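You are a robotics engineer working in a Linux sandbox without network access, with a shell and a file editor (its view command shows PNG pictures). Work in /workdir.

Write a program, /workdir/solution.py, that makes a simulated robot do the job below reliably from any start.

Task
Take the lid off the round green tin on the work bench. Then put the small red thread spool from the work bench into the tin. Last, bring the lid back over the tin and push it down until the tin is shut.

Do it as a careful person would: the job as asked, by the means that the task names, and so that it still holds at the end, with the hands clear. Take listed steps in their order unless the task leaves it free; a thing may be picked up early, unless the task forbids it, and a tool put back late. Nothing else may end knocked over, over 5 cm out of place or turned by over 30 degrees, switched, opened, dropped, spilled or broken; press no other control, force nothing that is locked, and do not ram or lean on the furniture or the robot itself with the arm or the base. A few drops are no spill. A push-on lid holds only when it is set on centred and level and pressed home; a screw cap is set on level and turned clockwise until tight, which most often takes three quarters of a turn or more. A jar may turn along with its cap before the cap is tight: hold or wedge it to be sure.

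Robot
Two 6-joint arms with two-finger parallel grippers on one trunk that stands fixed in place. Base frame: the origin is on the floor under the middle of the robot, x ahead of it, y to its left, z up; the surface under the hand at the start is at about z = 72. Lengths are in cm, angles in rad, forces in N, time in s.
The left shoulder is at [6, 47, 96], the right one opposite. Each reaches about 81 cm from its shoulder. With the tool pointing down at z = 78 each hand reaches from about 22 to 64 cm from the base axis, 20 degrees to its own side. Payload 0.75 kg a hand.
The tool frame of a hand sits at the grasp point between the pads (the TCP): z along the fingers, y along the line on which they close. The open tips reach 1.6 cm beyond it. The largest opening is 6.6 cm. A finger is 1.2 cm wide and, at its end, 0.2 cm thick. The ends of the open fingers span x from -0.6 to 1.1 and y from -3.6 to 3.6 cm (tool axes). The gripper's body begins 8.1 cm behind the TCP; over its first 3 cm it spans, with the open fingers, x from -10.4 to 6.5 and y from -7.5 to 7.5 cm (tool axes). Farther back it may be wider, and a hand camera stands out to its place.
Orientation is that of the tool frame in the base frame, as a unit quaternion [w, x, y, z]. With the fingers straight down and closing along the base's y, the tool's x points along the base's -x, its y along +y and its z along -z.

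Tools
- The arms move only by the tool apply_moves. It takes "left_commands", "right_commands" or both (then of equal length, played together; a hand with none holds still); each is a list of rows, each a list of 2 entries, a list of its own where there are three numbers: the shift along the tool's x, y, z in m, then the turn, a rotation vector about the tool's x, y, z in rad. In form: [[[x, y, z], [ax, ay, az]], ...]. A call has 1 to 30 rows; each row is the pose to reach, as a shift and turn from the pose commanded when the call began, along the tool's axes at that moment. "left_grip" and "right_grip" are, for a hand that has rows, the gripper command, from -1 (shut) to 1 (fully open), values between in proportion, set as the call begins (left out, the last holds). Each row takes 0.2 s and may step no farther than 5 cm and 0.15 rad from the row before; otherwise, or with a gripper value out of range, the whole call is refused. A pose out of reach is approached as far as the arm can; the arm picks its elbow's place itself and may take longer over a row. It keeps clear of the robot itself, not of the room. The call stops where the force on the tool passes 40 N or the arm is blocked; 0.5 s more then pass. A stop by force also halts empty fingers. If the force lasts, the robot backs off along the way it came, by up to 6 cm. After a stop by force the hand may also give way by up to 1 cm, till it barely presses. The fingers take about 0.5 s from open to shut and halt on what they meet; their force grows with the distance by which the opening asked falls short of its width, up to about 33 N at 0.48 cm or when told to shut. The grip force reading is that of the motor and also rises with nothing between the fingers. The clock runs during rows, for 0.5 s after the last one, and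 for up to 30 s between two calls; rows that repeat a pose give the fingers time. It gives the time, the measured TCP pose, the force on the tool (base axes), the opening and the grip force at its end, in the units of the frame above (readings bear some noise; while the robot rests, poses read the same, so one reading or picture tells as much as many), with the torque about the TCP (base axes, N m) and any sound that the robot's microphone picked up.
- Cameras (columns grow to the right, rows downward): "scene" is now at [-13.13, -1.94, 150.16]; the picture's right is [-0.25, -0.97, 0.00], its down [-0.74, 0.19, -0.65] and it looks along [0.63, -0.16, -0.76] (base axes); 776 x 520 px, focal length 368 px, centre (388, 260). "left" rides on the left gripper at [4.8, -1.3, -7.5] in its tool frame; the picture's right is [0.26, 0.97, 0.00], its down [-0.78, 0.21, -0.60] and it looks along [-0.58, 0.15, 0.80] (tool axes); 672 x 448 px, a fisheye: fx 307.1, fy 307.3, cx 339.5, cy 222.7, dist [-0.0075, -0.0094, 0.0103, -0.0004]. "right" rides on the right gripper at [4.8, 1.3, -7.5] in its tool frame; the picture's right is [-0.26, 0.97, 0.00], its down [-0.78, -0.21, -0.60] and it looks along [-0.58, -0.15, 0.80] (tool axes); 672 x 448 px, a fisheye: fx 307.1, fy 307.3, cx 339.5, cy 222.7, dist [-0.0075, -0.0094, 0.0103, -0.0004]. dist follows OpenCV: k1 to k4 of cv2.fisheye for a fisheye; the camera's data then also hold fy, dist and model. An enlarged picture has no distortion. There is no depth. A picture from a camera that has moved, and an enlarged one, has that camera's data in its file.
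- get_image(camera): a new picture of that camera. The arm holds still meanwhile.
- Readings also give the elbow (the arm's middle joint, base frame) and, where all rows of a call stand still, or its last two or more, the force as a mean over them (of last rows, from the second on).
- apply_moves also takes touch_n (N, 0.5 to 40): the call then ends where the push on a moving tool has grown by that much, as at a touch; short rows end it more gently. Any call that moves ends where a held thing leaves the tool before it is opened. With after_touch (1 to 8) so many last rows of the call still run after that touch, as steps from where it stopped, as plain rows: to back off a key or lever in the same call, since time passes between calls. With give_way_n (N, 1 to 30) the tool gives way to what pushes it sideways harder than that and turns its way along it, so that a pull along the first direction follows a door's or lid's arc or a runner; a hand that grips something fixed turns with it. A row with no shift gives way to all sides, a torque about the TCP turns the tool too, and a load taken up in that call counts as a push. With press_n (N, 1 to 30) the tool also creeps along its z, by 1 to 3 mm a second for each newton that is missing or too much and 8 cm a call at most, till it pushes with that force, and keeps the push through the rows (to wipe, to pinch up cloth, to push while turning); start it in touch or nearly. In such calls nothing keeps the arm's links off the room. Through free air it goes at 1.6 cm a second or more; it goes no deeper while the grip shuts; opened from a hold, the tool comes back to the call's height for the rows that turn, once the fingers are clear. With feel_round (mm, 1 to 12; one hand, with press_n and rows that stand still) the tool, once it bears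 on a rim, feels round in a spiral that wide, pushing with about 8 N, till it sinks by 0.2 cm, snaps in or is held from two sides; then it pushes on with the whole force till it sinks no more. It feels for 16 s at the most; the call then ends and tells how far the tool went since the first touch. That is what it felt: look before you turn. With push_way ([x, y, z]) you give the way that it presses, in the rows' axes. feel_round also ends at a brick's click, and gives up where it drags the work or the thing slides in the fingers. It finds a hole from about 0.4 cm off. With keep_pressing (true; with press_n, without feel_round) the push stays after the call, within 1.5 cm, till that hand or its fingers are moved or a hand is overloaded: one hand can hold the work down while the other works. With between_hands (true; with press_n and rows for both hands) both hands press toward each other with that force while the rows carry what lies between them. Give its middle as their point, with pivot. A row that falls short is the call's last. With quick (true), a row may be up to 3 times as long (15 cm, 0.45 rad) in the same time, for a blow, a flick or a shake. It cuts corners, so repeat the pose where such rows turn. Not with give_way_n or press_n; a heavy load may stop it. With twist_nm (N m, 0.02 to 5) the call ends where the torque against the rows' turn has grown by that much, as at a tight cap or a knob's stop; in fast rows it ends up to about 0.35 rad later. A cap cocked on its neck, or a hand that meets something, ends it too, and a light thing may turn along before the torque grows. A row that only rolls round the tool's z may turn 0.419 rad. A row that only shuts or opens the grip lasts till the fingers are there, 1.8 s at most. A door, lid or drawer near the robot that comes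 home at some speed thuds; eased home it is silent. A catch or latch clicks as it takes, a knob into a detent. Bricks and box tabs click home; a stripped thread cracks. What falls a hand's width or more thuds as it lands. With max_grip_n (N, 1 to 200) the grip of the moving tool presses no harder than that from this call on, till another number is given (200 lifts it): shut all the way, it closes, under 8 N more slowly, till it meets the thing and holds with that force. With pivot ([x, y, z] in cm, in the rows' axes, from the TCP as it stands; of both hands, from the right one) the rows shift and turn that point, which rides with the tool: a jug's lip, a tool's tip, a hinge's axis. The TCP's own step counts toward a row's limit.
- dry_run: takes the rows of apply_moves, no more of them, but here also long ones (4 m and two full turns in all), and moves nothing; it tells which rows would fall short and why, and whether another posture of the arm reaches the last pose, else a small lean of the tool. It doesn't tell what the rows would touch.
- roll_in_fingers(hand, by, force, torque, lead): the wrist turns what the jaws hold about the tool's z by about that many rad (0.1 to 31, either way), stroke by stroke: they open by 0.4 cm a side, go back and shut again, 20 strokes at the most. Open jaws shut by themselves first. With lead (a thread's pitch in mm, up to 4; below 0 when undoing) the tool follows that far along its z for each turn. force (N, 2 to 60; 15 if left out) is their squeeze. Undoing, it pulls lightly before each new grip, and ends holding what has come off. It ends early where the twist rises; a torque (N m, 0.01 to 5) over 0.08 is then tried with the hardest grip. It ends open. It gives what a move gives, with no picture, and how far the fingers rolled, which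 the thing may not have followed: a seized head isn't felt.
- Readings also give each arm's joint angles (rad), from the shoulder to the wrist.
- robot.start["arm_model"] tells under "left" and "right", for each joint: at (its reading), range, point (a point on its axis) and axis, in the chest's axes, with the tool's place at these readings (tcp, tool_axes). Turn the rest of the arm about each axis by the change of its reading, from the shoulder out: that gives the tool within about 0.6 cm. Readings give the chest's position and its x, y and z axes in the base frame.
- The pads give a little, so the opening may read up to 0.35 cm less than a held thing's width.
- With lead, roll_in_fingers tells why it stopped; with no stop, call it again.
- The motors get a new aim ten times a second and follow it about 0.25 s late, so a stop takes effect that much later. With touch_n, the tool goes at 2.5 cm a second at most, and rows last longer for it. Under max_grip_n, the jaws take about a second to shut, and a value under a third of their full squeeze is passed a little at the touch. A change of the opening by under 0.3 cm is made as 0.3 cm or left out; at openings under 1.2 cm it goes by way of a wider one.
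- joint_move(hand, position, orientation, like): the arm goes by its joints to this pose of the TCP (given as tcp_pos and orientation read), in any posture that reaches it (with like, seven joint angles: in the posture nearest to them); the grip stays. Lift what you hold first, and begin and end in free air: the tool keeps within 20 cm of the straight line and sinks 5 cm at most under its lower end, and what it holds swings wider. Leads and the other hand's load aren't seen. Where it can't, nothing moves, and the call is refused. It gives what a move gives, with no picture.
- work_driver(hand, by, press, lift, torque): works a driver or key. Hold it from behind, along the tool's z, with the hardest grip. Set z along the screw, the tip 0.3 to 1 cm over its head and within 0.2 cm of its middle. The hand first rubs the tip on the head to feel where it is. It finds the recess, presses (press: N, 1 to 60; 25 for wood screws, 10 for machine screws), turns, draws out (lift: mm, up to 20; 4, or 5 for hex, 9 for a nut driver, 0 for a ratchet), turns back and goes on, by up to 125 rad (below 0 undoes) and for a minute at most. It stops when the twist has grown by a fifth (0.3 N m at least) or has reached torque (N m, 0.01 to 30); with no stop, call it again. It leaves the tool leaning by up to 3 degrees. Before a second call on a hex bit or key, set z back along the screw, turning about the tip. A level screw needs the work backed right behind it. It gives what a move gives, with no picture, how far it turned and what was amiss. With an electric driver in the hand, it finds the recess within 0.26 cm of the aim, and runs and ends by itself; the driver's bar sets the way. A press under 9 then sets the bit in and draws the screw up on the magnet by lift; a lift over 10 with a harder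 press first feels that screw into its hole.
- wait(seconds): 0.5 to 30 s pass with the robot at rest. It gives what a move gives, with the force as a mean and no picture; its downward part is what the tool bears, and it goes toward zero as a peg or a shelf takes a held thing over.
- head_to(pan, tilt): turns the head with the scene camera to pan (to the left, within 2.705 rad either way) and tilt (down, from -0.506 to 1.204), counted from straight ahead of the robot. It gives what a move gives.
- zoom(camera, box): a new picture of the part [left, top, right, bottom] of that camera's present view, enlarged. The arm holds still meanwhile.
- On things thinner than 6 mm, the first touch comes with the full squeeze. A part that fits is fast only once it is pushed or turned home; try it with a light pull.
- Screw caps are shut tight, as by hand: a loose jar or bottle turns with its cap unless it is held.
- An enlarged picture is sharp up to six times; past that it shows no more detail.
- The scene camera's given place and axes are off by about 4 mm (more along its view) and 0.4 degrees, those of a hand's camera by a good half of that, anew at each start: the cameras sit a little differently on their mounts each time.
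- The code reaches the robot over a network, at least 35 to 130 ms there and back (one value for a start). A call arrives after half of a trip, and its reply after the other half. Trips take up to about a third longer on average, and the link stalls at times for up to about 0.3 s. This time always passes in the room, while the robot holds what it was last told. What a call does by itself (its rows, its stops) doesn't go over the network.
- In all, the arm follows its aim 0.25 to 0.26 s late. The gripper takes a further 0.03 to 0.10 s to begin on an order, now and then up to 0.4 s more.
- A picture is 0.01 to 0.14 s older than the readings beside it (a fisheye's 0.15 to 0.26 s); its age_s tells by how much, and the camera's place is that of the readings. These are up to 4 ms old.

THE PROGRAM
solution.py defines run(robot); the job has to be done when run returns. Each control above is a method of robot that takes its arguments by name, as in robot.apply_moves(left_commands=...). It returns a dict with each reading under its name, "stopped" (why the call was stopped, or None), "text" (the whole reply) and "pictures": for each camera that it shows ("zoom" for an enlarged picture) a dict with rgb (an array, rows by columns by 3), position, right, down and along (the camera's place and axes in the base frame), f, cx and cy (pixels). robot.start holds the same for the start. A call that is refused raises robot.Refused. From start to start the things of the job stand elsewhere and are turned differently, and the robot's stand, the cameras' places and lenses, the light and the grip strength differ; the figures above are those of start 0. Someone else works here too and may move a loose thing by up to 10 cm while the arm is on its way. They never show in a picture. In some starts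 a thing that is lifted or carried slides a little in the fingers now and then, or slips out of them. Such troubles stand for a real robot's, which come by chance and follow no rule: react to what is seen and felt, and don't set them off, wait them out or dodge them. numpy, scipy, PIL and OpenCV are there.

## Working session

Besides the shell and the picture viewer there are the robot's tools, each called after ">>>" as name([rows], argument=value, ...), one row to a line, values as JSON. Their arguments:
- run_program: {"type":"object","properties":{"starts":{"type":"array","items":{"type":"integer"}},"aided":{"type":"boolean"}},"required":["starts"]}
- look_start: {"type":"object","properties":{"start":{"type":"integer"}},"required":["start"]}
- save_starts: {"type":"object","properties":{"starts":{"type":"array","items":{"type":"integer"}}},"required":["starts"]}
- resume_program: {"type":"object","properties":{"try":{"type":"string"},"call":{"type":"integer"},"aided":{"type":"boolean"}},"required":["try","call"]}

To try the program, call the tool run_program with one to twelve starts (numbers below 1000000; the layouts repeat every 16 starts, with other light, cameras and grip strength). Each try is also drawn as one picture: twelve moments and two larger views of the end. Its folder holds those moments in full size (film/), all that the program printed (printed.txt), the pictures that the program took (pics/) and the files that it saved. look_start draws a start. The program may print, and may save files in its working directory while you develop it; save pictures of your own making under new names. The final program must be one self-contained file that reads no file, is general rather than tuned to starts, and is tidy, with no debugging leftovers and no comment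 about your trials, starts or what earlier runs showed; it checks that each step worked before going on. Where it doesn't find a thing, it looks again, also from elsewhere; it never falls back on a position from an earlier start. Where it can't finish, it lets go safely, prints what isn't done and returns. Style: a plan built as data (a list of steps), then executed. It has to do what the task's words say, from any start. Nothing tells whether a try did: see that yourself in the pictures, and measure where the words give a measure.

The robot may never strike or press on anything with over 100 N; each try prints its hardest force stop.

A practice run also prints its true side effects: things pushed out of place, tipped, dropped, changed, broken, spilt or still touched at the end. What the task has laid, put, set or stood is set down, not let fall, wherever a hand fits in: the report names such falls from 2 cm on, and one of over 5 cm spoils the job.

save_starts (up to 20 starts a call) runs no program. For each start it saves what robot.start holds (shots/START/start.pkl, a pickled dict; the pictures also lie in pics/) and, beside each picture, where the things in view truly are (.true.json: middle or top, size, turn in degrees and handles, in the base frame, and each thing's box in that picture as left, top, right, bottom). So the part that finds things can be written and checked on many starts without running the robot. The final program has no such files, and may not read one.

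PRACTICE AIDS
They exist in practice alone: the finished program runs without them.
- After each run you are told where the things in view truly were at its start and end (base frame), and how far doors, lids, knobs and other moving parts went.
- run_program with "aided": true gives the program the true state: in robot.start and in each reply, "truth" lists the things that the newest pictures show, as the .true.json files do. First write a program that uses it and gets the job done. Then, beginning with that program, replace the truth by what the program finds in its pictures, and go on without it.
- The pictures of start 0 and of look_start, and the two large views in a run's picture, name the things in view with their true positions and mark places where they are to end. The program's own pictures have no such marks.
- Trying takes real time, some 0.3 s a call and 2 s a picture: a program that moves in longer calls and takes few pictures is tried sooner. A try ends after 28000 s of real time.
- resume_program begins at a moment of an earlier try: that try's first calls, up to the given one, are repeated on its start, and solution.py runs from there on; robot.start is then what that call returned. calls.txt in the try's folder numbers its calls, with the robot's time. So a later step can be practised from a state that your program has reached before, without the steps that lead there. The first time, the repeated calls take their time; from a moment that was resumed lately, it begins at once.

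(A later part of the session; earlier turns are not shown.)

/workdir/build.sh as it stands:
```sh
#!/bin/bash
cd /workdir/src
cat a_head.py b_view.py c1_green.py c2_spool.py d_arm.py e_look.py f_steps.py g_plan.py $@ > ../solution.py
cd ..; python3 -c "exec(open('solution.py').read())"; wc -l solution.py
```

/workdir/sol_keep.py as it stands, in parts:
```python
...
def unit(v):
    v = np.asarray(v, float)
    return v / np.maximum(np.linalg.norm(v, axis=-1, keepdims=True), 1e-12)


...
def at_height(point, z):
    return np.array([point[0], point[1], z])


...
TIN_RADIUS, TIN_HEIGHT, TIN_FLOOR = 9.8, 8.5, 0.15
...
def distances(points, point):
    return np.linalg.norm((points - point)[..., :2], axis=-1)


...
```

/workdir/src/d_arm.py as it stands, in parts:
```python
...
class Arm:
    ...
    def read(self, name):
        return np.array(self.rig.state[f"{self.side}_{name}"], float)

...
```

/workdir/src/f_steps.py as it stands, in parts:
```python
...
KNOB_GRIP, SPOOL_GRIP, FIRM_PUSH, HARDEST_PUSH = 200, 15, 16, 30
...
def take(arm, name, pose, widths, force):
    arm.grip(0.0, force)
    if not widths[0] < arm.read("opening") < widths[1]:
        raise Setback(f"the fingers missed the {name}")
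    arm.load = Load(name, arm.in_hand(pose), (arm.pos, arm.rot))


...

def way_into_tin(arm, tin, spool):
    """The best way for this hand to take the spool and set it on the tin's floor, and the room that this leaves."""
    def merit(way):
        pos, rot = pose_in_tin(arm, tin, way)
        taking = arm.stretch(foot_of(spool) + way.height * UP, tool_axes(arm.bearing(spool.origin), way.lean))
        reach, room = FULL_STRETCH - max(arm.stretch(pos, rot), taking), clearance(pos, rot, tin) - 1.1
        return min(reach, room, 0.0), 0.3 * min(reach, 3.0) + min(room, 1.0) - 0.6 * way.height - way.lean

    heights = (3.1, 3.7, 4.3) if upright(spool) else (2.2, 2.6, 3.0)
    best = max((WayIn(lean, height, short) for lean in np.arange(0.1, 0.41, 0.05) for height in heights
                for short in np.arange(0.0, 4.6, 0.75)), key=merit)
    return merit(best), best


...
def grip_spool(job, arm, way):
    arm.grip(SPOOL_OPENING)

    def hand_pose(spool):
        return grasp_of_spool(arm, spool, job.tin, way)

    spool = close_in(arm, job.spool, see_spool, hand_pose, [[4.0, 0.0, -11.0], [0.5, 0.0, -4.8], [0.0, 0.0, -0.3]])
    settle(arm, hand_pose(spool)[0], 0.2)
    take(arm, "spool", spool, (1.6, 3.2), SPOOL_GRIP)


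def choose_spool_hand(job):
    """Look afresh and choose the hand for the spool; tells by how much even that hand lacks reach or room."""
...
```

```bash
cd /workdir; for s in 55 58 60; do echo "#### $s"; sed -n '/FORCED/,$p' runs/020_start$s/dbg.txt | sed 's/ L\[[^T]*T/ T/; s/ ld \[[^]]*\]//' | cut -c1-230 | head -48; done
```

```text
#### 55
FORCED DROP 2
    51 grip l t 63.6 p [36.99 19.66 85.72] F [ 2 -2 -7] o 3.94 heard: thud T[46.  -7.2 72. ]/0 S[39.1 24.5 73.4]/90
    52 grip l t 65.2 p [36.97 19.64 85.72] F [ 5 -4 -5] o 0.0 T[46.  -7.2 72. ]/0 S[39.1 24.5 73.4]/90
    53 move l t 67.6 p [36.9   5.11 85.44] e [-0.1   0.11 -0.16] F [-11  14   0] o 0.0 T[46.  -7.2 72. ]/0 S[39.1 24.5 73.4]/90
!! Trying to put the spool into the tin: the spool slipped out of the fingers.
    54 grip l t 69.2 p [36.84  5.04 85.46] F [-1  2  4] o 4.59 T[46.  -7.2 72. ]/0 S[39.1 24.5 73.4]/90
    55 move l t 70.3 p [36.81  5.13 88.62] e [-0.03  0.09 -0.38] F [ 0  0 -8] o 4.59 T[46.  -7.2 72. ]/0 S[39.1 24.5 73.4]/90
    56 move l t 74.4 p [ 29.82  38.14 105.29] e [-0.17  0.16  0.28] F [ 9 -4 -1] o 4.59 T[46.  -7.2 72. ]/0 S[39.1 24.5 73.4]/90
== spool_is_in_tin
  * fit_tin scene 0.89 [47.06 -6.81 72.  ] tilt [0. 0.] 0.0s
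  * find_spool scene 0.61 [39.86 24.82 73.4 ] tilt [23.03 52.46] 0.6s
== -> False
== pick_up_spool
  * fit_tin scene 0.94 [47.06 -6.8  72.  ] tilt [0. 0.] 0.0s
  * find_spool scene 0.61 [39.83 24.84 73.4 ] tilt [21.69 53.03] 0.8s
  way left ((-0.7892450953107759, np.float64(-1.962277734688156)), WayIn(lean=np.float64(0.40000000000000013), height=2.2, short=np.float64(4.5)))
  way right ((-14.381530902212958, np.float64(-7.3037043659746645)), WayIn(lean=np.float64(0.40000000000000013), height=3.0, short=np.float64(4.5)))
-- pass_spool_on
    62 grip l t 77.9 p [ 29.77  38.16 105.32] F [ 9 -4  2] o 5.19 T[46.  -7.2 72. ]/0 S[39.1 24.5 73.4]/90
    63 move l t 81.8 p [35.8  33.77 94.94] e [ 0.11  0.09 -0.09] F [-9  5  1] o 5.19 T[46.  -7.2 72. ]/0 S[39.1 24.5 73.4]/90
    64 move l t 85.8 p [41.55 29.21 84.73] e [-0.06  0.02 -0.01] F [-10   5   4] o 5.19 T[46.  -7.2 72. ]/0 S[39.1 24.5 73.4]/90
    64 move l t 85.8 p [41.55 29.21 84.73] e [-0.06  0.02 -0.01] F [-10   5   4] o 5.19 T[46.  -7.2 72. ]/0 S[39.1 24.5 73.4]/90
  * fit_spool hand 0.88 [38.69 24.34 73.05] tilt [23.73 52.15] 0.0s
    66 move l t 87.9 p [39.08 25.   78.43] e [ 0.14  0.12 -0.14] F [1 1 6] o 5.19 T[46.  -7.2 72. ]/0 S[39.1 24.5 73.4]/90
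  * fit_spool hand 0.89 [38.71 24.89 73.  ] tilt [23.59 52.21] 0.1s
    68 move l t 89.4 p [38.66 24.73 74.2 ] e [0.1  0.15 0.1 ] F [ 3 -1  5] o 5.19 T[46.  -7.2 72. ]/0 S[39.1 24.5 73.4]/90
  * fit_spool hand 0.87 [38.85 25.02 73.07] tilt [23.64 52.19] 0.1s
    70 nudge l t 90.8 p [38.57 24.76 73.84] e [-0.12  0.08 -0.03] F [-9  5 11] o 5.24 T[46.  -7.2 72. ]/0 S[39.1 24.5 73.4]/90
    71 grip l t 96.9 p [38.46 24.76 73.81] F [-7  4 13] o 1.45 T[46.  -7.2 72. ]/0 S[38.7 24.8 73.4]/90
!! Trying to put the spool into the tin: the fingers missed the spool.
    72 grip l t 98.5 p [38.94 24.6  73.86] F [-6  3  7] o 4.52 T[46.  -7.2 72. ]/0 S[38.7 24.8 73.4]/90
    73 move l t 101.1 p [38.82 24.68 88.92] e [-0.12  0.08 -0.08] F [ -1   0 -10] o 4.56 T[46.  -7.2 72. ]/0 S[38.7 24.8 73.4]/90
    74 move l t 105.1 p [34.27 31.5  97.23] e [-0.14  0.17  0.27] F [11 -7  0] o 4.56 T[46.  -7.2 72. ]/0 S[38.7 24.8 73.4]/90
    75 move l t 109.1 p [ 29.84  38.04 105.27] e [-0.15  0.06  0.26] F [ 1 -2 -7] o 4.56 T[46.  -7.2 72. ]/0 S[38.7 24.8 73.4]/90
    75 move l t 109.1 p [ 29.84  38.04 105.27] e [-0.15  0.06  0.26] F [ 1 -2 -7] o 4.56 T[46.  -7.2 72. ]/0 S[38.7 24.8 73.4]/90
== spool_is_in_tin
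  * fit_tin scene 0.89 [47.06 -6.81 72.  ] tilt [0. 0.] 0.0s
  * find_spool scene 0.62 [39.41 25.1  73.4 ] tilt [20.95 53.33] 0.7s
== -> False
== pick_up_spool
  * fit_tin scene 0.92 [47.06 -6.8  72.  ] tilt [0. 0.] 0.0s
  * find_spool scene 0.62 [39.41 25.1  73.4 ] tilt [20.95 53.33] 0.8s
  way left ((-0.7892450953107759, np.float64(-1.9623775504671197)), WayIn(lean=np.float64(0.40000000000000013), height=2.2, short=np.float64(4.5)))
  way right ((-14.433978318266242, np.float64(-7.319438590790647)), WayIn(lean=np.float64(0.40000000000000013), height=3.0, short=np.float64(4.5)))
-- pass_spool_on
    81 grip l t 112.7 p [ 29.82  38.05 105.28] F [ 2 -2 -7] o 5.15 T[46.  -7.2 72. ]/0 S[38.7 24.8 73.4]/90
    82 move l t 116.5 p [35.19 33.64 94.45] e [-0.28 -0.12 -0.56] F [-4  2  4] o 5.15 T[46.  -7.2 72. ]/0 S[38.7 24.8 73.4]/90
    83 move l t 120.3 p [41.15 29.29 84.55] e [ 0.02 -0.19 -0.19] F [-11   5   4] o 5.15 T[46.  -7.2 72. ]/0 S[38.7 24.8 73.4]/90
#### 58
FORCED DROP 3
    53 grip l t 66.9 p [34.8   1.86 85.7 ] F [-4  6  3] o 4.06 heard: thud T[ 45.2 -10.2  72. ]/0 S[36.6  8.5 73.4]/90
    54 grip l t 68.5 p [34.8   1.85 85.7 ] F [-3  6  3] o 0.0 T[ 45.2 -10.2  72. ]/0 S[36.6  8.5 73.4]/90
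    55 move l t 70.7 p [35.22  1.87 76.2 ] e [ 0.22 -0.13  0.12] F [ 3 -3  4] o 0.0 T[ 45.2 -10.2  72. ]/0 S[36.6  8.5 73.4]/90
!! Trying to put the spool into the tin: the spool slipped out of the fingers.
    56 grip l t 72.5 p [35.27  1.91 76.09] F [ 3 -6  5] o 4.6 T[ 45.2 -10.2  72. ]/0 S[36.6  8.5 73.4]/90
    57 move l t 74.9 p [35.16  2.01 88.8 ] e [-0.11  0.1  -0.2 ] F [-1  2 -9] o 4.6 T[ 45.2 -10.2  72. ]/0 S[36.6  8.5 73.4]/90
    58 move l t 79.3 p [ 30.06  38.25 105.29] e [0.03 0.26 0.29] F [ 3 -2 -7] o 4.6 T[ 45.2 -10.2  72. ]/0 S[36.6  8.5 73.4]/90
== spool_is_in_tin
  * fit_tin scene 0.96 [ 45.36 -10.15  72.  ] tilt [0. 0.] 0.0s
  * find_spool scene 0.72 [36.78  8.51 73.4 ] tilt [16.15 54.97] 0.2s
== -> False
== pick_up_spool
  * fit_tin scene 0.94 [ 45.37 -10.15  72.  ] tilt [0. 0.] 0.0s
  * find_spool scene 0.72 [36.78  8.51 73.4 ] tilt [16.14 54.98] 0.2s
  way left ((-0.7892450953107777, np.float64(-2.4716192241286326)), WayIn(lean=np.float64(0.40000000000000013), height=2.2, short=np.float64(4.5)))
  way right ((-0.6040018468123844, np.float64(-2.798040515633148)), WayIn(lean=np.float64(0.30000000000000004), height=3.0, short=np.float64(1.5)))
-- pass_spool_on
    64 grip l t 82.2 p [ 30.04  38.3  105.32] F [ 2  0 -8] o 5.23 T[ 45.2 -10.2  72. ]/0 S[36.6  8.5 73.4]/90
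    65 move l t 88.8 p [38.   13.29 84.1 ] e [-0.11  0.26 -0.64] F [-10  12   2] o 5.23 T[ 45.2 -10.2  72. ]/0 S[36.6  8.5 73.4]/90
  * fit_spool hand 0.88 [36.73  8.59 72.76] tilt [15.98 55.02] 0.0s
    67 move l t 91.0 p [36.83  9.28 77.86] e [-0.07  0.11 -0.43] F [-10  12   5] o 5.23 T[ 45.2 -10.2  72. ]/0 S[36.6  8.5 73.4]/90
  * fit_spool hand 0.88 [36.87  8.85 72.86] tilt [16.37 54.9 ] 0.1s
    69 move l t 92.5 p [36.73  8.63 73.92] e [-0.04  0.12 -0.04] F [-10  12   6] o 5.23 T[ 45.2 -10.2  72. ]/0 S[36.6  8.5 73.4]/90
  * fit_spool hand 0.87 [36.99  8.86 72.99] tilt [16.38 54.9 ] 0.1s
    71 nudge l t 93.9 p [37.   8.4 73.9] e [ 0.12 -0.09 -0.02] F [ 0 -1 -2] o 5.23 T[ 45.2 -10.2  72. ]/0 S[36.6  8.5 73.4]/90
    72 grip l t 97.3 p [37.05  8.46 73.85] F [ 2 -3  1] o 1.52 T[ 45.2 -10.2  72. ]/0 S[37.   8.3 73.4]/90
!! Trying to put the spool into the tin: the fingers missed the spool.
    73 grip l t 98.9 p [37.04  8.5  73.85] F [-2  3 -2] o 4.6 T[ 45.2 -10.2  72. ]/0 S[37.   8.3 73.4]/90
    74 move l t 101.5 p [36.99  8.52 88.89] e [-0.05  0.02 -0.11] F [-1  2 -8] o 4.6 T[ 45.2 -10.2  72. ]/0 S[37.   8.3 73.4]/90
    75 move l t 105.4 p [33.58 23.32 97.29] e [0.07 0.07 0.35] F [ 12 -10   1] o 4.6 T[ 45.2 -10.2  72. ]/0 S[37.   8.3 73.4]/90
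    76 move l t 109.0 p [ 29.83  38.2  105.29] e [-0.2   0.21  0.29] F [  1  -2 -10] o 4.6 T[ 45.2 -10.2  72. ]/0 S[37.   8.3 73.4]/90
    76 move l t 109.0 p [ 29.83  38.2  105.29] e [-0.2   0.21  0.29] F [  1  -2 -10] o 4.6 T[ 45.2 -10.2  72. ]/0 S[37.   8.3 73.4]/90
== spool_is_in_tin
  * fit_tin scene 0.94 [ 45.37 -10.15  72.  ] tilt [0. 0.] 0.0s
  * find_spool scene 0.69 [37.19  8.32 73.4 ] tilt [15.36 55.2 ] 0.6s
== -> False
== pick_up_spool
  * fit_tin scene 0.91 [ 45.38 -10.15  72.  ] tilt [0. 0.] 0.0s
  * find_spool scene 0.69 [37.19  8.32 73.4 ] tilt [15.26 55.23] 0.5s
  way left ((-0.7892450953107759, np.float64(-2.473175862510578)), WayIn(lean=np.float64(0.40000000000000013), height=2.2, short=np.float64(4.5)))
  way right ((-0.604001846812388, np.float64(-2.8072458819848736)), WayIn(lean=np.float64(0.30000000000000004), height=3.0, short=np.float64(1.5)))
-- pass_spool_on
    82 grip l t 112.6 p [ 29.83  38.24 105.33] F [ 4 -2 -4] o 5.23 T[ 45.2 -10.2  72. ]/0 S[37.   8.3 73.4]/90
    83 move l t 119.2 p [38.4  12.96 83.9 ] e [-0.04  0.11 -0.84] F [-14  13   1] o 5.23 T[ 45.2 -10.2  72. ]/0 S[37.   8.3 73.4]/90
  * fit_spool hand 0.88 [37.16  8.4  72.78] tilt [15.23 55.23] 0.0s
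    85 move l t 121.2 p [37.27  9.32 77.9 ] e [-0.05  0.34 -0.4 ] F [-10  13   4] o 5.23 T[ 45.2 -10.2  72. ]/0 S[37.   8.3 73.4]/90
  * fit_spool hand 0.88 [37.28  8.61 72.86] tilt [15.59 55.13] 0.1s
#### 60
FORCED DROP 4
    73 grip l t 100.8 p [35.13  7.16 76.56] F [ 3 -4  4] o 3.98 T[41.6 -6.7 72. ]/0 S[35.3  5.  73.4]/90
    74 grip l t 102.4 p [35.11  7.2  76.51] F [ 3 -4  4] o 0.0 T[41.6 -6.7 72. ]/0 S[35.9  5.1 73.4]/90
    75 nudge l t 103.6 p [34.98  7.14 76.04] e [-0.02  0.14 -0.09] F [-3  4  6] o 0.0 T[41.6 -6.7 72. ]/0 S[35.9  5.1 73.4]/90
!! Trying to put the spool into the tin: the spool slipped out of the fingers.
    76 grip l t 105.4 p [35.02  7.04 75.98] F [-3  5  5] o 4.61 T[41.6 -6.7 72. ]/0 S[36.1  5.1 73.4]/90
    77 move l t 107.9 p [35.06  7.21 88.72] e [ 0.04  0.17 -0.28] F [  1   0 -10] o 4.61 T[41.6 -6.7 72. ]/0 S[36.1  5.1 73.4]/90
    78 move l t 111.9 p [ 29.92  38.28 105.22] e [-0.08  0.26  0.2 ] F [ 3 -3 -7] o 4.61 T[41.6 -6.7 72. ]/0 S[36.1  5.1 73.4]/90
== spool_is_in_tin
  * fit_tin scene 0.79 [43.   -6.84 72.  ] tilt [0. 0.] 0.0s
  * find_spool scene 0.75 [37.21  5.02 73.4 ] tilt [-15.31  55.21] 0.3s
== -> False
== pick_up_spool
  * fit_tin scene 0.85 [43.   -6.84 72.  ] tilt [0. 0.] 0.0s
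  * find_spool scene 0.75 [37.21  5.02 73.4 ] tilt [-15.27  55.22] 0.2s
  way left ((-0.6619509972496616, np.float64(-2.902587145987286)), WayIn(lean=np.float64(0.30000000000000004), height=3.0, short=np.float64(1.5)))
  way right ((0.0, np.float64(-1.6095713083736585)), WayIn(lean=np.float64(0.20000000000000004), height=3.0, short=np.float64(0.0)))
    83 grip r t 114.5 p [ 29.71 -37.83 105.33] F [ 3  0 -4] o 5.2 T[41.6 -6.7 72. ]/0 S[36.1  5.1 73.4]/90
    84 move r t 121.1 p [38.52 -0.94 83.69] e [-0.24 -0.37 -1.3 ] F [-11 -14   2] o 5.2 T[41.6 -6.7 72. ]/0 S[36.1  5.1 73.4]/90
  * fit_spool hand 0.0 [36.25  5.64 73.42] tilt [-15.47  55.17] 0.1s
  * find_spool hand 0.0 None 0.0s
!! Trying to put the spool into the tin: the hand's camera does not show the spool.
    86 move r t 122.8 p [38.42 -1.3  88.26] e [-0.1  -0.36 -0.74] F [-1 -3 -9] o 5.2 T[41.6 -6.7 72. ]/0 S[36.1  5.1 73.4]/90
    87 move r t 129.4 p [ 29.85 -37.99 105.38] e [-0.19 -0.01  0.36] F [10  5  2] o 5.2 T[41.6 -6.7 72. ]/0 S[36.1  5.1 73.4]/90
== spool_is_in_tin
  * fit_tin scene 0.85 [43.   -6.84 72.  ] tilt [0. 0.] 0.0s
  * find_spool scene 0.75 [37.21  5.02 73.4 ] tilt [-15.32  55.21] 0.2s
== -> False
== pick_up_spool
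  * fit_tin scene 0.82 [43.   -6.84 72.  ] tilt [0. 0.] 0.0s
  * find_spool scene 0.75 [37.21  5.02 73.4 ] tilt [-15.3   55.21] 0.2s
  way left ((-0.6626956897291336, np.float64(-2.90281055373113)), WayIn(lean=np.float64(0.30000000000000004), height=3.0, short=np.float64(1.5)))
  way right ((0.0, np.float64(-1.6099190149035285)), WayIn(lean=np.float64(0.20000000000000004), height=3.0, short=np.float64(0.0)))
    92 grip r t 131.8 p [ 29.85 -37.99 105.38] F [10  4  2] o 5.2 T[41.6 -6.7 72. ]/0 S[36.1  5.1 73.4]/90
    93 move r t 138.4 p [38.91 -0.88 84.11] e [ 0.15 -0.31 -0.88] F [-15 -20   0] o 5.2 T[41.6 -6.7 72. ]/0 S[36.1  5.1 73.4]/90
  * fit_spool hand 0.0 [36.3   5.58 73.41] tilt [-15.78  55.08] 0.1s
  * find_spool hand 0.0 None 0.0s
!! Trying to put the spool into the tin: the hand's camera does not show the spool.
    95 move r t 140.0 p [39.04 -1.02 88.54] e [ 0.13 -0.14 -0.46] F [-2 -2 -9] o 5.2 T[41.6 -6.7 72. ]/0 S[36.1  5.1 73.4]/90
    96 move r t 146.7 p [ 29.67 -38.23 105.28] e [-0.37 -0.25  0.26] F [9 3 2] o 5.2 T[41.6 -6.7 72. ]/0 S[36.1  5.1 73.4]/90
== spool_is_in_tin
  * fit_tin scene 0.84 [43.   -6.84 72.  ] tilt [0. 0.] 0.0s
  * find_spool scene 0.75 [37.21  5.02 73.4 ] tilt [-15.32  55.21] 0.2s
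== -> False
== pick_up_spool
  * fit_tin scene 0.85 [43.   -6.84 72.  ] tilt [0. 0.] 0.0s
  * find_spool scene 0.75 [37.21  5.02 73.4 ] tilt [-15.32  55.21] 0.2s
  way left ((-0.6643608140385098, np.float64(-2.903310091023937)), WayIn(lean=np.float64(0.30000000000000004), height=3.0, short=np.float64(1.5)))
```

```bash
cd /workdir && for s in 54 56 57 59 61; do echo "#### $s"; grep -B3 -A12 FORCED runs/020_start$s/dbg.txt | sed 's/ L\[[^T]*T/ T/; s/ ld \[[^]]*\]//' | cut -c1-230; done; ls runs/020_start60/pics | head -80 | tr '\n' ' '; cat mont.py
```

```text
#### 54
  * fit_tin hand 0.88 [39.44 -7.75 71.76] tilt [0.85 0.37] 0.0s
  * fit_tin hand 0.82 [39.42 -7.72 71.76] tilt [0. 0.] 0.1s
  * fit_tin hand 0.88 [39.44 -7.75 71.76] tilt [0.85 0.37] 0.0s
FORCED DROP 4
    54 grip l t 66.6 p [39.29 -7.05 85.85] F [-3  5 -1] o 3.97 heard: thud T[39.5 -7.4 72. ]/0 S[41.1 -3.8 73.8]/90
    55 grip l t 68.2 p [39.29 -7.05 85.85] F [-2  6 -1] o 0.0 T[39.5 -7.4 72. ]/0 S[41.1 -3.8 73.8]/90
    56 move l t 70.4 p [39.21 -7.09 76.75] e [ 0.04 -0.03 -0.06] F [ 1 -3  5] o 0.0 T[39.5 -7.4 72. ]/0 S[41.1 -3.8 73.8]/90
!! Trying to put the spool into the tin: the spool slipped out of the fingers.
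    57 grip l t 72.5 p [39.2  -7.08 76.72] F [-6 10  0] o 4.59 T[39.5 -7.4 72. ]/0 S[41.1 -3.8 73.8]/90
    58 move l t 74.9 p [39.07 -6.99 88.34] e [-0.13  0.09 -0.66] F [ 3 -7 -6] o 4.59 T[39.5 -7.4 72. ]/0 S[41.1 -3.8 73.8]/90
    59 move l t 80.1 p [ 29.72  38.26 105.08] e [-0.28  0.25  0.09] F [ 9 -4  2] o 4.59 T[39.5 -7.4 72. ]/0 S[41.1 -3.8 73.8]/90
== spool_is_in_tin
  * fit_tin scene 0.92 [39.3  -7.41 72.  ] tilt [0. 0.] 0.0s
  * find_spool scene 0.84 [40.97 -3.85 73.4 ] tilt [40.24 40.79] 0.2s
== -> True
== locate_lid
#### 56
    48 grip l t 57.5 p [35.34 12.28 74.34] F [-2  2  6] o 2.09 T[ 41.7 -11.6  72. ]/0 S[34.8 12.4 74.1]/0
    49 move l t 60.0 p [35.29 12.26 85.4 ] e [-0.05 -0.02 -0.2 ] F [  0   0 -10] o 2.09 T[ 41.7 -11.6  72. ]/0 S[34.6 12.4 85.3]/1
    50 move l t 62.0 p [32.91  0.22 85.51] e [-0.09  0.22 -0.09] F [-11  20   0] o 2.09 T[ 41.7 -11.6  72. ]/0 S[32.1  0.4 85.5]/1
FORCED DROP 3
    51 grip l t 63.5 p [32.95  0.16 85.56] F [-10  19   0] o 3.98 heard: thud, thud T[ 41.7 -11.6  72. ]/0 S[18.6 18.5  1.6]/92
    52 grip l t 65.1 p [32.95  0.16 85.56] F [-3  7  3] o 0.0 T[ 41.7 -11.6  72. ]/0 S[18.6 18.6  1.4]/90
    53 move l t 67.5 p [33.06  0.03 75.44] e [ 0.06  0.03 -0.1 ] F [-6 10  5] o 0.0 T[ 41.7 -11.6  72. ]/0 S[18.6 18.6  1.4]/90
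!! Trying to put the spool into the tin: the spool slipped out of the fingers.
    54 grip l t 69.3 p [33.12 -0.06 75.45] F [-3  5  5] o 4.64 T[ 41.7 -11.6  72. ]/0 S[18.6 18.6  1.4]/90
    55 move l t 71.7 p [33.04  0.05 88.67] e [-0.08  0.11 -0.33] F [  0  -2 -10] o 4.64 T[ 41.7 -11.6  72. ]/0 S[18.6 18.6  1.4]/90
    56 move l t 76.1 p [ 29.64  38.38 105.16] e [-0.38  0.4   0.15] F [ 2 -2 -8] o 4.64 T[ 41.7 -11.6  72. ]/0 S[18.6 18.6  1.4]/90
== spool_is_in_tin
  * fit_tin scene 0.91 [ 42.53 -12.44  72.  ] tilt [0. 0.] 0.0s
  * find_spool scene 0.1 [57.67 31.43 74.15] tilt [-0.31 -0.04] 0.3s
  * find_spool scene 0.21 [58.59 26.54 74.15] tilt [-0.3  -0.05] 1.0s
  * find_spool scene 0.0 [61.43  0.07 74.15] tilt [-0.07  0.  ] 0.2s
#### 57
  * fit_tin hand 0.61 [40.28 -0.86 71.4 ] tilt [3.23 0.94] 0.1s
  * fit_tin hand 0.35 [40.74 -0.84 71.54] tilt [0. 0.] 0.1s
  * fit_tin hand 0.6 [40.28 -0.86 71.39] tilt [3.24 0.92] 0.1s
FORCED DROP 3
    50 grip l t 60.6 p [35.4   6.99 86.65] F [-7 10  2] o 4.02 heard: thud, thud T[40.7 -1.  72. ]/0 S[23.8 21.   5.7]/144
    51 grip l t 62.2 p [35.38  6.98 86.65] F [-2  4  3] o 0.0 T[40.7 -1.  72. ]/0 S[21.4 22.9  1.4]/90
    52 move l t 64.3 p [40.23 -0.18 84.87] e [-0.09 -0.06 -0.26] F [-17  24   0] o 0.0 T[40.7 -1.  72. ]/0 S[21.4 22.9  1.4]/90
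!! Trying to put the spool into the tin: the spool slipped out of the fingers.
    53 grip l t 65.9 p [40.28 -0.27 84.83] F [2 0 3] o 4.56 T[40.7 -1.  72. ]/0 S[21.4 22.9  1.4]/90
    54 move l t 67.0 p [40.22 -0.15 88.53] e [-0.06  0.12 -0.47] F [-1  1 -8] o 4.56 T[40.7 -1.  72. ]/0 S[21.4 22.9  1.4]/90
    55 move l t 71.6 p [ 29.87  38.27 105.36] e [-0.11  0.29  0.37] F [11 -4  3] o 4.56 T[40.7 -1.  72. ]/0 S[21.4 22.9  1.4]/90
== spool_is_in_tin
  * fit_tin scene 0.99 [40.89 -0.09 72.  ] tilt [0. 0.] 0.0s
  * find_spool scene 0.18 [54.2   7.64 73.4 ] tilt [57.11  4.57] 1.0s
  * find_spool scene 0.0 None 0.0s
  * find_spool scene 0.0 None 0.0s
#### 59
  * fit_tin hand 0.86 [36.21 -2.61 72.26] tilt [1.25 1.63] 0.0s
  * fit_tin hand 0.71 [36.18 -2.48 72.22] tilt [0. 0.] 0.0s
  * fit_tin hand 0.86 [36.21 -2.61 72.26] tilt [1.25 1.63] 0.0s
FORCED DROP 4
    61 grip l t 74.7 p [35.52 -2.   86.11] F [-9 16  0] o 3.96 heard: thud T[37.1 -2.  72. ]/0 S[36.1 -0.7 74.5]/0
    62 grip l t 76.3 p [35.52 -2.   86.11] F [-9 15  1] o 0.0 T[37.1 -2.  72. ]/0 S[36.1 -0.7 74.5]/0
    63 move l t 78.5 p [36.48 -2.17 78.53] e [ 0.48 -0.44  1.83] F [-10  13  19] o 0.0 T[37.1 -2.  72. ]/0 S[36.4 -1.1 74.6]/1
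!! Trying to put the spool into the tin: the spool slipped out of the fingers.
    64 grip l t 80.0 p [36.36 -1.76 76.59] F [-1 -1  4] o 4.6 T[37.1 -2.  72. ]/0 S[36.2 -1.  73.8]/90
    65 move l t 82.2 p [36.31 -1.74 89.09] e [-0.05  0.02  0.09] F [ 1 -1 -8] o 4.6 T[37.1 -2.  72. ]/0 S[36.3 -0.9 73.8]/90
    66 move l t 86.8 p [ 29.89  38.21 105.46] e [-0.12  0.19  0.46] F [11 -4  2] o 4.6 T[37.1 -2.  72. ]/0 S[36.3 -0.9 73.8]/90
== spool_is_in_tin
  * fit_tin scene 0.89 [37.16 -2.12 72.  ] tilt [0. 0.] 0.0s
  * find_spool scene 0.83 [36.54 -1.07 73.4 ] tilt [50.34 27.36] 0.2s
== -> True
== locate_lid
#### 61
  * fit_tin hand 0.79 [40.71 -5.98 71.23] tilt [-1.91 -2.36] 0.1s
  * fit_tin hand 0.55 [40.7  -6.25 71.31] tilt [0. 0.] 0.1s
  * fit_tin hand 0.79 [40.71 -5.98 71.23] tilt [-1.91 -2.36] 0.1s
FORCED DROP 4
    55 grip l t 68.1 p [38.44 -3.04 85.89] F [-16  26  -2] o 4.05 heard: thud T[40.1 -6.5 72. ]/0 S[ 36.6 -10.9  73.8]/90
    56 grip l t 69.7 p [38.44 -3.05 85.85] F [-18  26  -2] o 0.0 T[40.1 -6.5 72. ]/0 S[ 37.4 -12.8  73.8]/90
    57 move l t 71.9 p [38.35 -3.38 76.97] e [-0.04 -0.2   0.1 ] F [ 1 -2  5] o 0.0 T[40.1 -6.5 72. ]/0 S[ 37.4 -12.8  73.8]/90
!! Trying to put the spool into the tin: the spool slipped out of the fingers.
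    58 grip l t 73.4 p [38.36 -3.31 76.8 ] F [-5  8  4] o 4.61 T[40.1 -6.5 72. ]/0 S[ 37.4 -12.8  73.8]/90
    59 move l t 75.7 p [38.32 -3.42 88.86] e [-0.04 -0.11 -0.14] F [-2  3 -8] o 4.61 T[40.1 -6.5 72. ]/0 S[ 37.4 -12.8  73.8]/90
    60 move l t 80.5 p [ 29.63  38.3  105.25] e [-0.37  0.29  0.25] F [11 -4  5] o 4.61 T[40.1 -6.5 72. ]/0 S[ 37.4 -12.8  73.8]/90
== spool_is_in_tin
  * fit_tin scene 0.96 [40.67 -6.79 72.  ] tilt [0. 0.] 0.0s
  * find_spool scene 0.74 [ 38.45 -12.35  73.4 ] tilt [-29.48  49.13] 0.2s
== -> True
== locate_lid
000_left.json 000_left.png 000_right.json 000_right.png 000_scene.json 000_scene.png 005_scene.json 005_scene.png 006_zoom.json 006_zoom.png 007_zoom.json 007_zoom.png 008_zoom.json 008_zoom.png 009_zoom.json 009_zoom.png 013_right.json 013_right.png 015_right.json 015_right.png 017_right.json 017_right.png 020_right.json 020_right.png 021_zoom.json 021_zoom.png 029_zoom.json 029_zoom.png 030_zoom.json 030_zoom.png 031_zoom.json 031_zoom.png 035_right.json 035_right.png 037_right.json 037_right.png 039_right.json 039_right.png 047_right.json 047_right.png 050_right.json 050_right.png 051_zoom.json 051_zoom.png 054_right.json 054_right.png 068_zoom.json 068_zoom.png 069_zoom.json 069_zoom.png 070_zoom.json 070_zoom.png 071_zoom.json 071_zoom.png 072_zoom.json 072_zoom.png 076_left.json 076_left.png 078_left.json 078_left.png 080_left.json 080_left.png 096_zoom.json 096_zoom.png 097_zoom.json 097_zoom.png 098_zoom.json 098_zoom.png 099_zoom.json 099_zoom.png 103_right.json 103_right.png 107_zoom.json 107_zoom.png 108_zoom.json 108_zoom.png 109_zoom.json 109_zoom.png 110_zoom.json 110_zoom.png import sys
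from PIL import Image, ImageDraw
def mont(files,out,cols=2,w=776):
    ims=[Image.open(f).convert('RGB') for f in files]
    ims=[i.resize((w,int(i.height*w/i.width)),Image.LANCZOS) for i in ims]
    rows=[ims[i:i+cols] for i in range(0,len(ims),cols)]
    H=sum(max(i.height for i in r) for r in rows)
    im=Image.new('RGB',(w*cols,H)); y=0;k=0
    d=ImageDraw.Draw(im)
    for r in rows:
        for j,i in enumerate(r):
            im.paste(i,(j*w,y)); d.text((j*w+3,y+3),'/'.join(files[k].split('/')[-3:]),fill=(0,255,255));k+=1
        y+=max(i.height for i in r)
    im.save(out)
if __name__=='__main__':
    mont(sys.argv[4:],sys.argv[1],int(sys.argv[2]),int(sys.argv[3]))
```

View /workdir/runs/020_start60/pics/103_right.png

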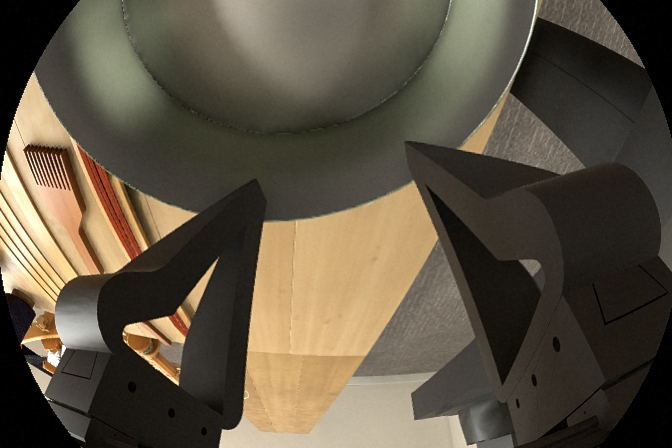

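```bash
cd /workdir && grep -n "def choose_spool_hand" -A22 src/f_steps.py && tail -14 solution.py
```

```text
317:def choose_spool_hand(job):
318-    """Look afresh and choose the hand for the spool; tells by how much even that hand lacks reach or room."""
319-    locate_tin(job)
320-    locate_spool(job)
321-    (slack, _), job.way, job.spool_hand = max(((*way_into_tin(arm, job.tin, job.spool), arm) for arm in job.rig.arms),
322-                                              key=lambda choice: choice[0])
323-    return -slack
324-
325-
326-def pick_up_spool(job):
327-    """Take the spool with a hand that also reaches into the tin; if none does, the other brings it nearer first."""
328-    arms = job.rig.arms
329-    if choose_spool_hand(job) > 0.0:
330-        giver, taker = (min(arms, key=lambda arm: arm.distance(thing.origin)) for thing in (job.spool, job.tin))
331-        if giver is not taker:
332-            pass_spool_on(job, giver, taker)
333-        if choose_spool_hand(job) > 0.6:
334-            raise Setback("neither hand reaches both the spool and the tin's floor")
335-    grip_spool(job, job.spool_hand, job.way)
336-
337-
338-def pass_spool_on(job, arm, other):
339-    """Set the spool down on bare wood where both hands reach it."""
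Arm.play=play
for _n in ('hang_lid_over_tin','ease_lid_on','pass_spool_on'): globals()[_n]=(lambda f:(lambda *a:(_log('--',f.__name__),f(*a))[1]))(globals()[_n])

_play2=Arm.play
_cnt={'n':0,'done':False}
def play2(self,start,path,pressing):
    if self.load is not None and self.load.name=='spool' and not _cnt['done']:
        _cnt['n']+=1
        when=2+int(abs(self.chain.tcp0[0])*100)%3
        if _cnt['n']==when:
            _cnt['done']=True; _log('FORCED DROP',when)
            self.grip(4.0); self.grip(0.0)
    return _play2(self,start,path,pressing)
Arm.play=play2
```

```bash
cd /workdir && python3 - <<'EOF'
def sub(f,a,b):
    s=open(f).read(); assert s.count(a)==1,(f,a,s.count(a)); open(f,'w').write(s.replace(a,b))
sub('src/f_steps.py','take(arm, "spool", spool, (1.6, 3.2), SPOOL_GRIP)','take(arm, "spool", spool, (1.15, 3.2), SPOOL_GRIP)')
sub('src/f_steps.py','''def way_into_tin(arm, tin, spool):
''','''def behind_tin(arm, tin, spool):
    """Whether the tin stands so close in front of the spool that it hides it from this hand's camera."""
    front = spool.origin + np.outer([3.0, 6.0], unit(at_height(arm.chain.shoulder - spool.origin, 0.0)))
    return distances(front, tin.origin).min() < TIN_RADIUS


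def way_into_tin(arm, tin, spool):
''')
sub('src/f_steps.py','''    return merit(best), best
''','''    slack, ease = merit(best)
    return (slack - 2.0 * behind_tin(arm, tin, spool), ease), best
''')
sub('src/f_steps.py','if choose_spool_hand(job) > 0.6:','if choose_spool_hand(job) > 1.1:')
EOF
./build.sh x_dbg.py y_drop.py
```

```text
1368 solution.py
```

>>> run_program(starts=[55,58,60], aided=true)

```text
start 55: the program ran to its end; ended at 283 s after 201 calls; force stops 1, the hardest at 48 N; side effects: none; picture: runs/021_start55/film.png
truly, at the start (base frame, cm): biscuit tin middle [46.4, -7.1, 76.2], turned -91.0 degrees; thread spool middle [36.6, 19.6, 74.1], turned 5.0 degrees; lid middle [46.4, -7.1, 80.8], turned -91.0 degrees; long wound shuttle middle [61.4, 15.6, 72.7], turned -90.0 degrees; kitchen scale tare button middle [60.2, -30.9, 73.9], slid to -0.0 (shut 0.0, open 0.2)
truly, at the end (base frame, cm): biscuit tin middle [46.6, -7.7, 76.2], turned -91.0 degrees; thread spool middle [46.1, -7.6, 73.8], turned 139.0 degrees; lid middle [46.6, -7.7, 80.8], turned -90.0 degrees; kitchen scale tare button middle [60.2, -30.9, 73.9], slid to -0.0 (shut 0.0, open 0.2)
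truly, parts that move: kitchen scale tare button slides from 0 (shut) to 2 (open) mm: -0 at the start, -0 to -0 on the way, -0 at the end; top left pedestal drawer slides from 0 (shut) to 425 (open) mm: 0 at the start, 0 to 0 on the way, 0 at the end; second left pedestal drawer slides from 0 (shut) to 425 (open) mm: 0 at the start, 0 to 0 on the way, 0 at the end; top right pedestal drawer slides from 0 (shut) to 425 (open) mm: 0 at the start, 0 to 0 on the way, 0 at the end; second right pedestal drawer slides from 0 (shut) to 425 (open) mm: 0 at the start, 0 to 0 on the way, 0 at the end
Trying to put the spool into the tin: the spool slipped out of the fingers.
Trying to put the spool into the tin: the left arm was stopped: stopped in row 3 (left hand): the force on the tool passed its limit at 48 N (the readings are from after the stop); the commanded pose is now the measured one.
Trying to put the spool into the tin: the right hand cannot reach that far.
While putting it back: the right hand cannot reach that far.
Trying to put the spool into the tin: the spool slipped out of the fingers.
Done: the spool is in the tin and the tin is shut.

start 58: the program ran to its end; ended at 212 s after 147 calls; force stops 0; side effects: none; picture: runs/021_start58/film.png
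truly, at the start (base frame, cm): biscuit tin middle [45.5, -10.1, 76.2], turned -89.0 degrees; thread spool middle [35.8, 15.0, 74.1], turned -117.0 degrees; lid middle [45.5, -10.1, 80.8], turned -89.0 degrees; long wound shuttle middle [59.4, 13.2, 72.7], turned -87.0 degrees; weaving comb middle [67.6, 10.7, 72.5], turned -96.0 degrees
truly, at the end (base frame, cm): biscuit tin middle [45.3, -10.1, 76.2], turned -89.0 degrees; thread spool middle [44.8, -10.7, 73.8], turned 130.0 degrees; lid middle [45.3, -10.1, 80.8], turned -89.0 degrees; kitchen scale tare button middle [60.4, -33.3, 73.9], slid to -0.0 (shut 0.0, open 0.2)
truly, parts that move: kitchen scale tare button slides from 0 (shut) to 2 (open) mm: -0 at the start, -0 to -0 on the way, -0 at the end; top left pedestal drawer slides from 0 (shut) to 425 (open) mm: 0 at the start, 0 to 0 on the way, 0 at the end; second left pedestal drawer slides from 0 (shut) to 425 (open) mm: 0 at the start, 0 to 0 on the way, 0 at the end; top right pedestal drawer slides from 0 (shut) to 425 (open) mm: 0 at the start, 0 to 0 on the way, 0 at the end; second right pedestal drawer slides from 0 (shut) to 425 (open) mm: 0 at the start, 0 to 0 on the way, 0 at the end
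Trying to put the spool into the tin: the spool slipped out of the fingers.
Done: the spool is in the tin and the tin is shut.

start 60: the program ran to its end; ended at 262 s after 161 calls; force stops 0; side effects: none; picture: runs/021_start60/film.png
truly, at the start (base frame, cm): biscuit tin middle [41.6, -6.5, 76.2], turned -94.0 degrees; thread spool middle [44.8, 22.0, 74.1], turned -17.0 degrees; lid middle [41.6, -6.5, 80.8], turned -94.0 degrees; kitchen scale tare button middle [54.2, -31.0, 73.9], slid to -0.0 (shut 0.0, open 0.2); long wound shuttle middle [57.8, 15.3, 72.7], turned -93.0 degrees
truly, at the end (base frame, cm): biscuit tin middle [40.3, -6.4, 76.2], turned -103.0 degrees; thread spool middle [31.8, 2.9, 73.4], turned 35.0 degrees; lid middle [39.6, -30.1, 73.7], turned -116.0 degrees; kitchen scale tare button middle [54.2, -31.0, 73.9], slid to -0.0 (shut 0.0, open 0.2)
truly, parts that move: kitchen scale tare button slides from 0 (shut) to 2 (open) mm: -0 at the start, -0 to -0 on the way, -0 at the end; top left pedestal drawer slides from 0 (shut) to 425 (open) mm: 0 at the start, 0 to 0 on the way, 0 at the end; second left pedestal drawer slides from 0 (shut) to 425 (open) mm: 0 at the start, 0 to 0 on the way, 0 at the end
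Trying to put the spool into the tin: the spool slipped out of the fingers.
Trying to put the spool into the tin: the hand's camera does not show the spool.
Trying to put the spool into the tin: the hand's camera does not show the spool.
Trying to put the spool into the tin: the hand's camera does not show the spool.
Trying to put the spool into the tin: the hand's camera does not show the spool.
Trying to put the spool into the tin: the hand's camera does not show the spool.
Trying to put the spool into the tin: the hand's camera does not show the spool.
Trying to put the spool into the tin: the hand's camera does not show the spool.
Not done: put the spool into the tin; shut the tin; see that the spool has stayed inside.
```

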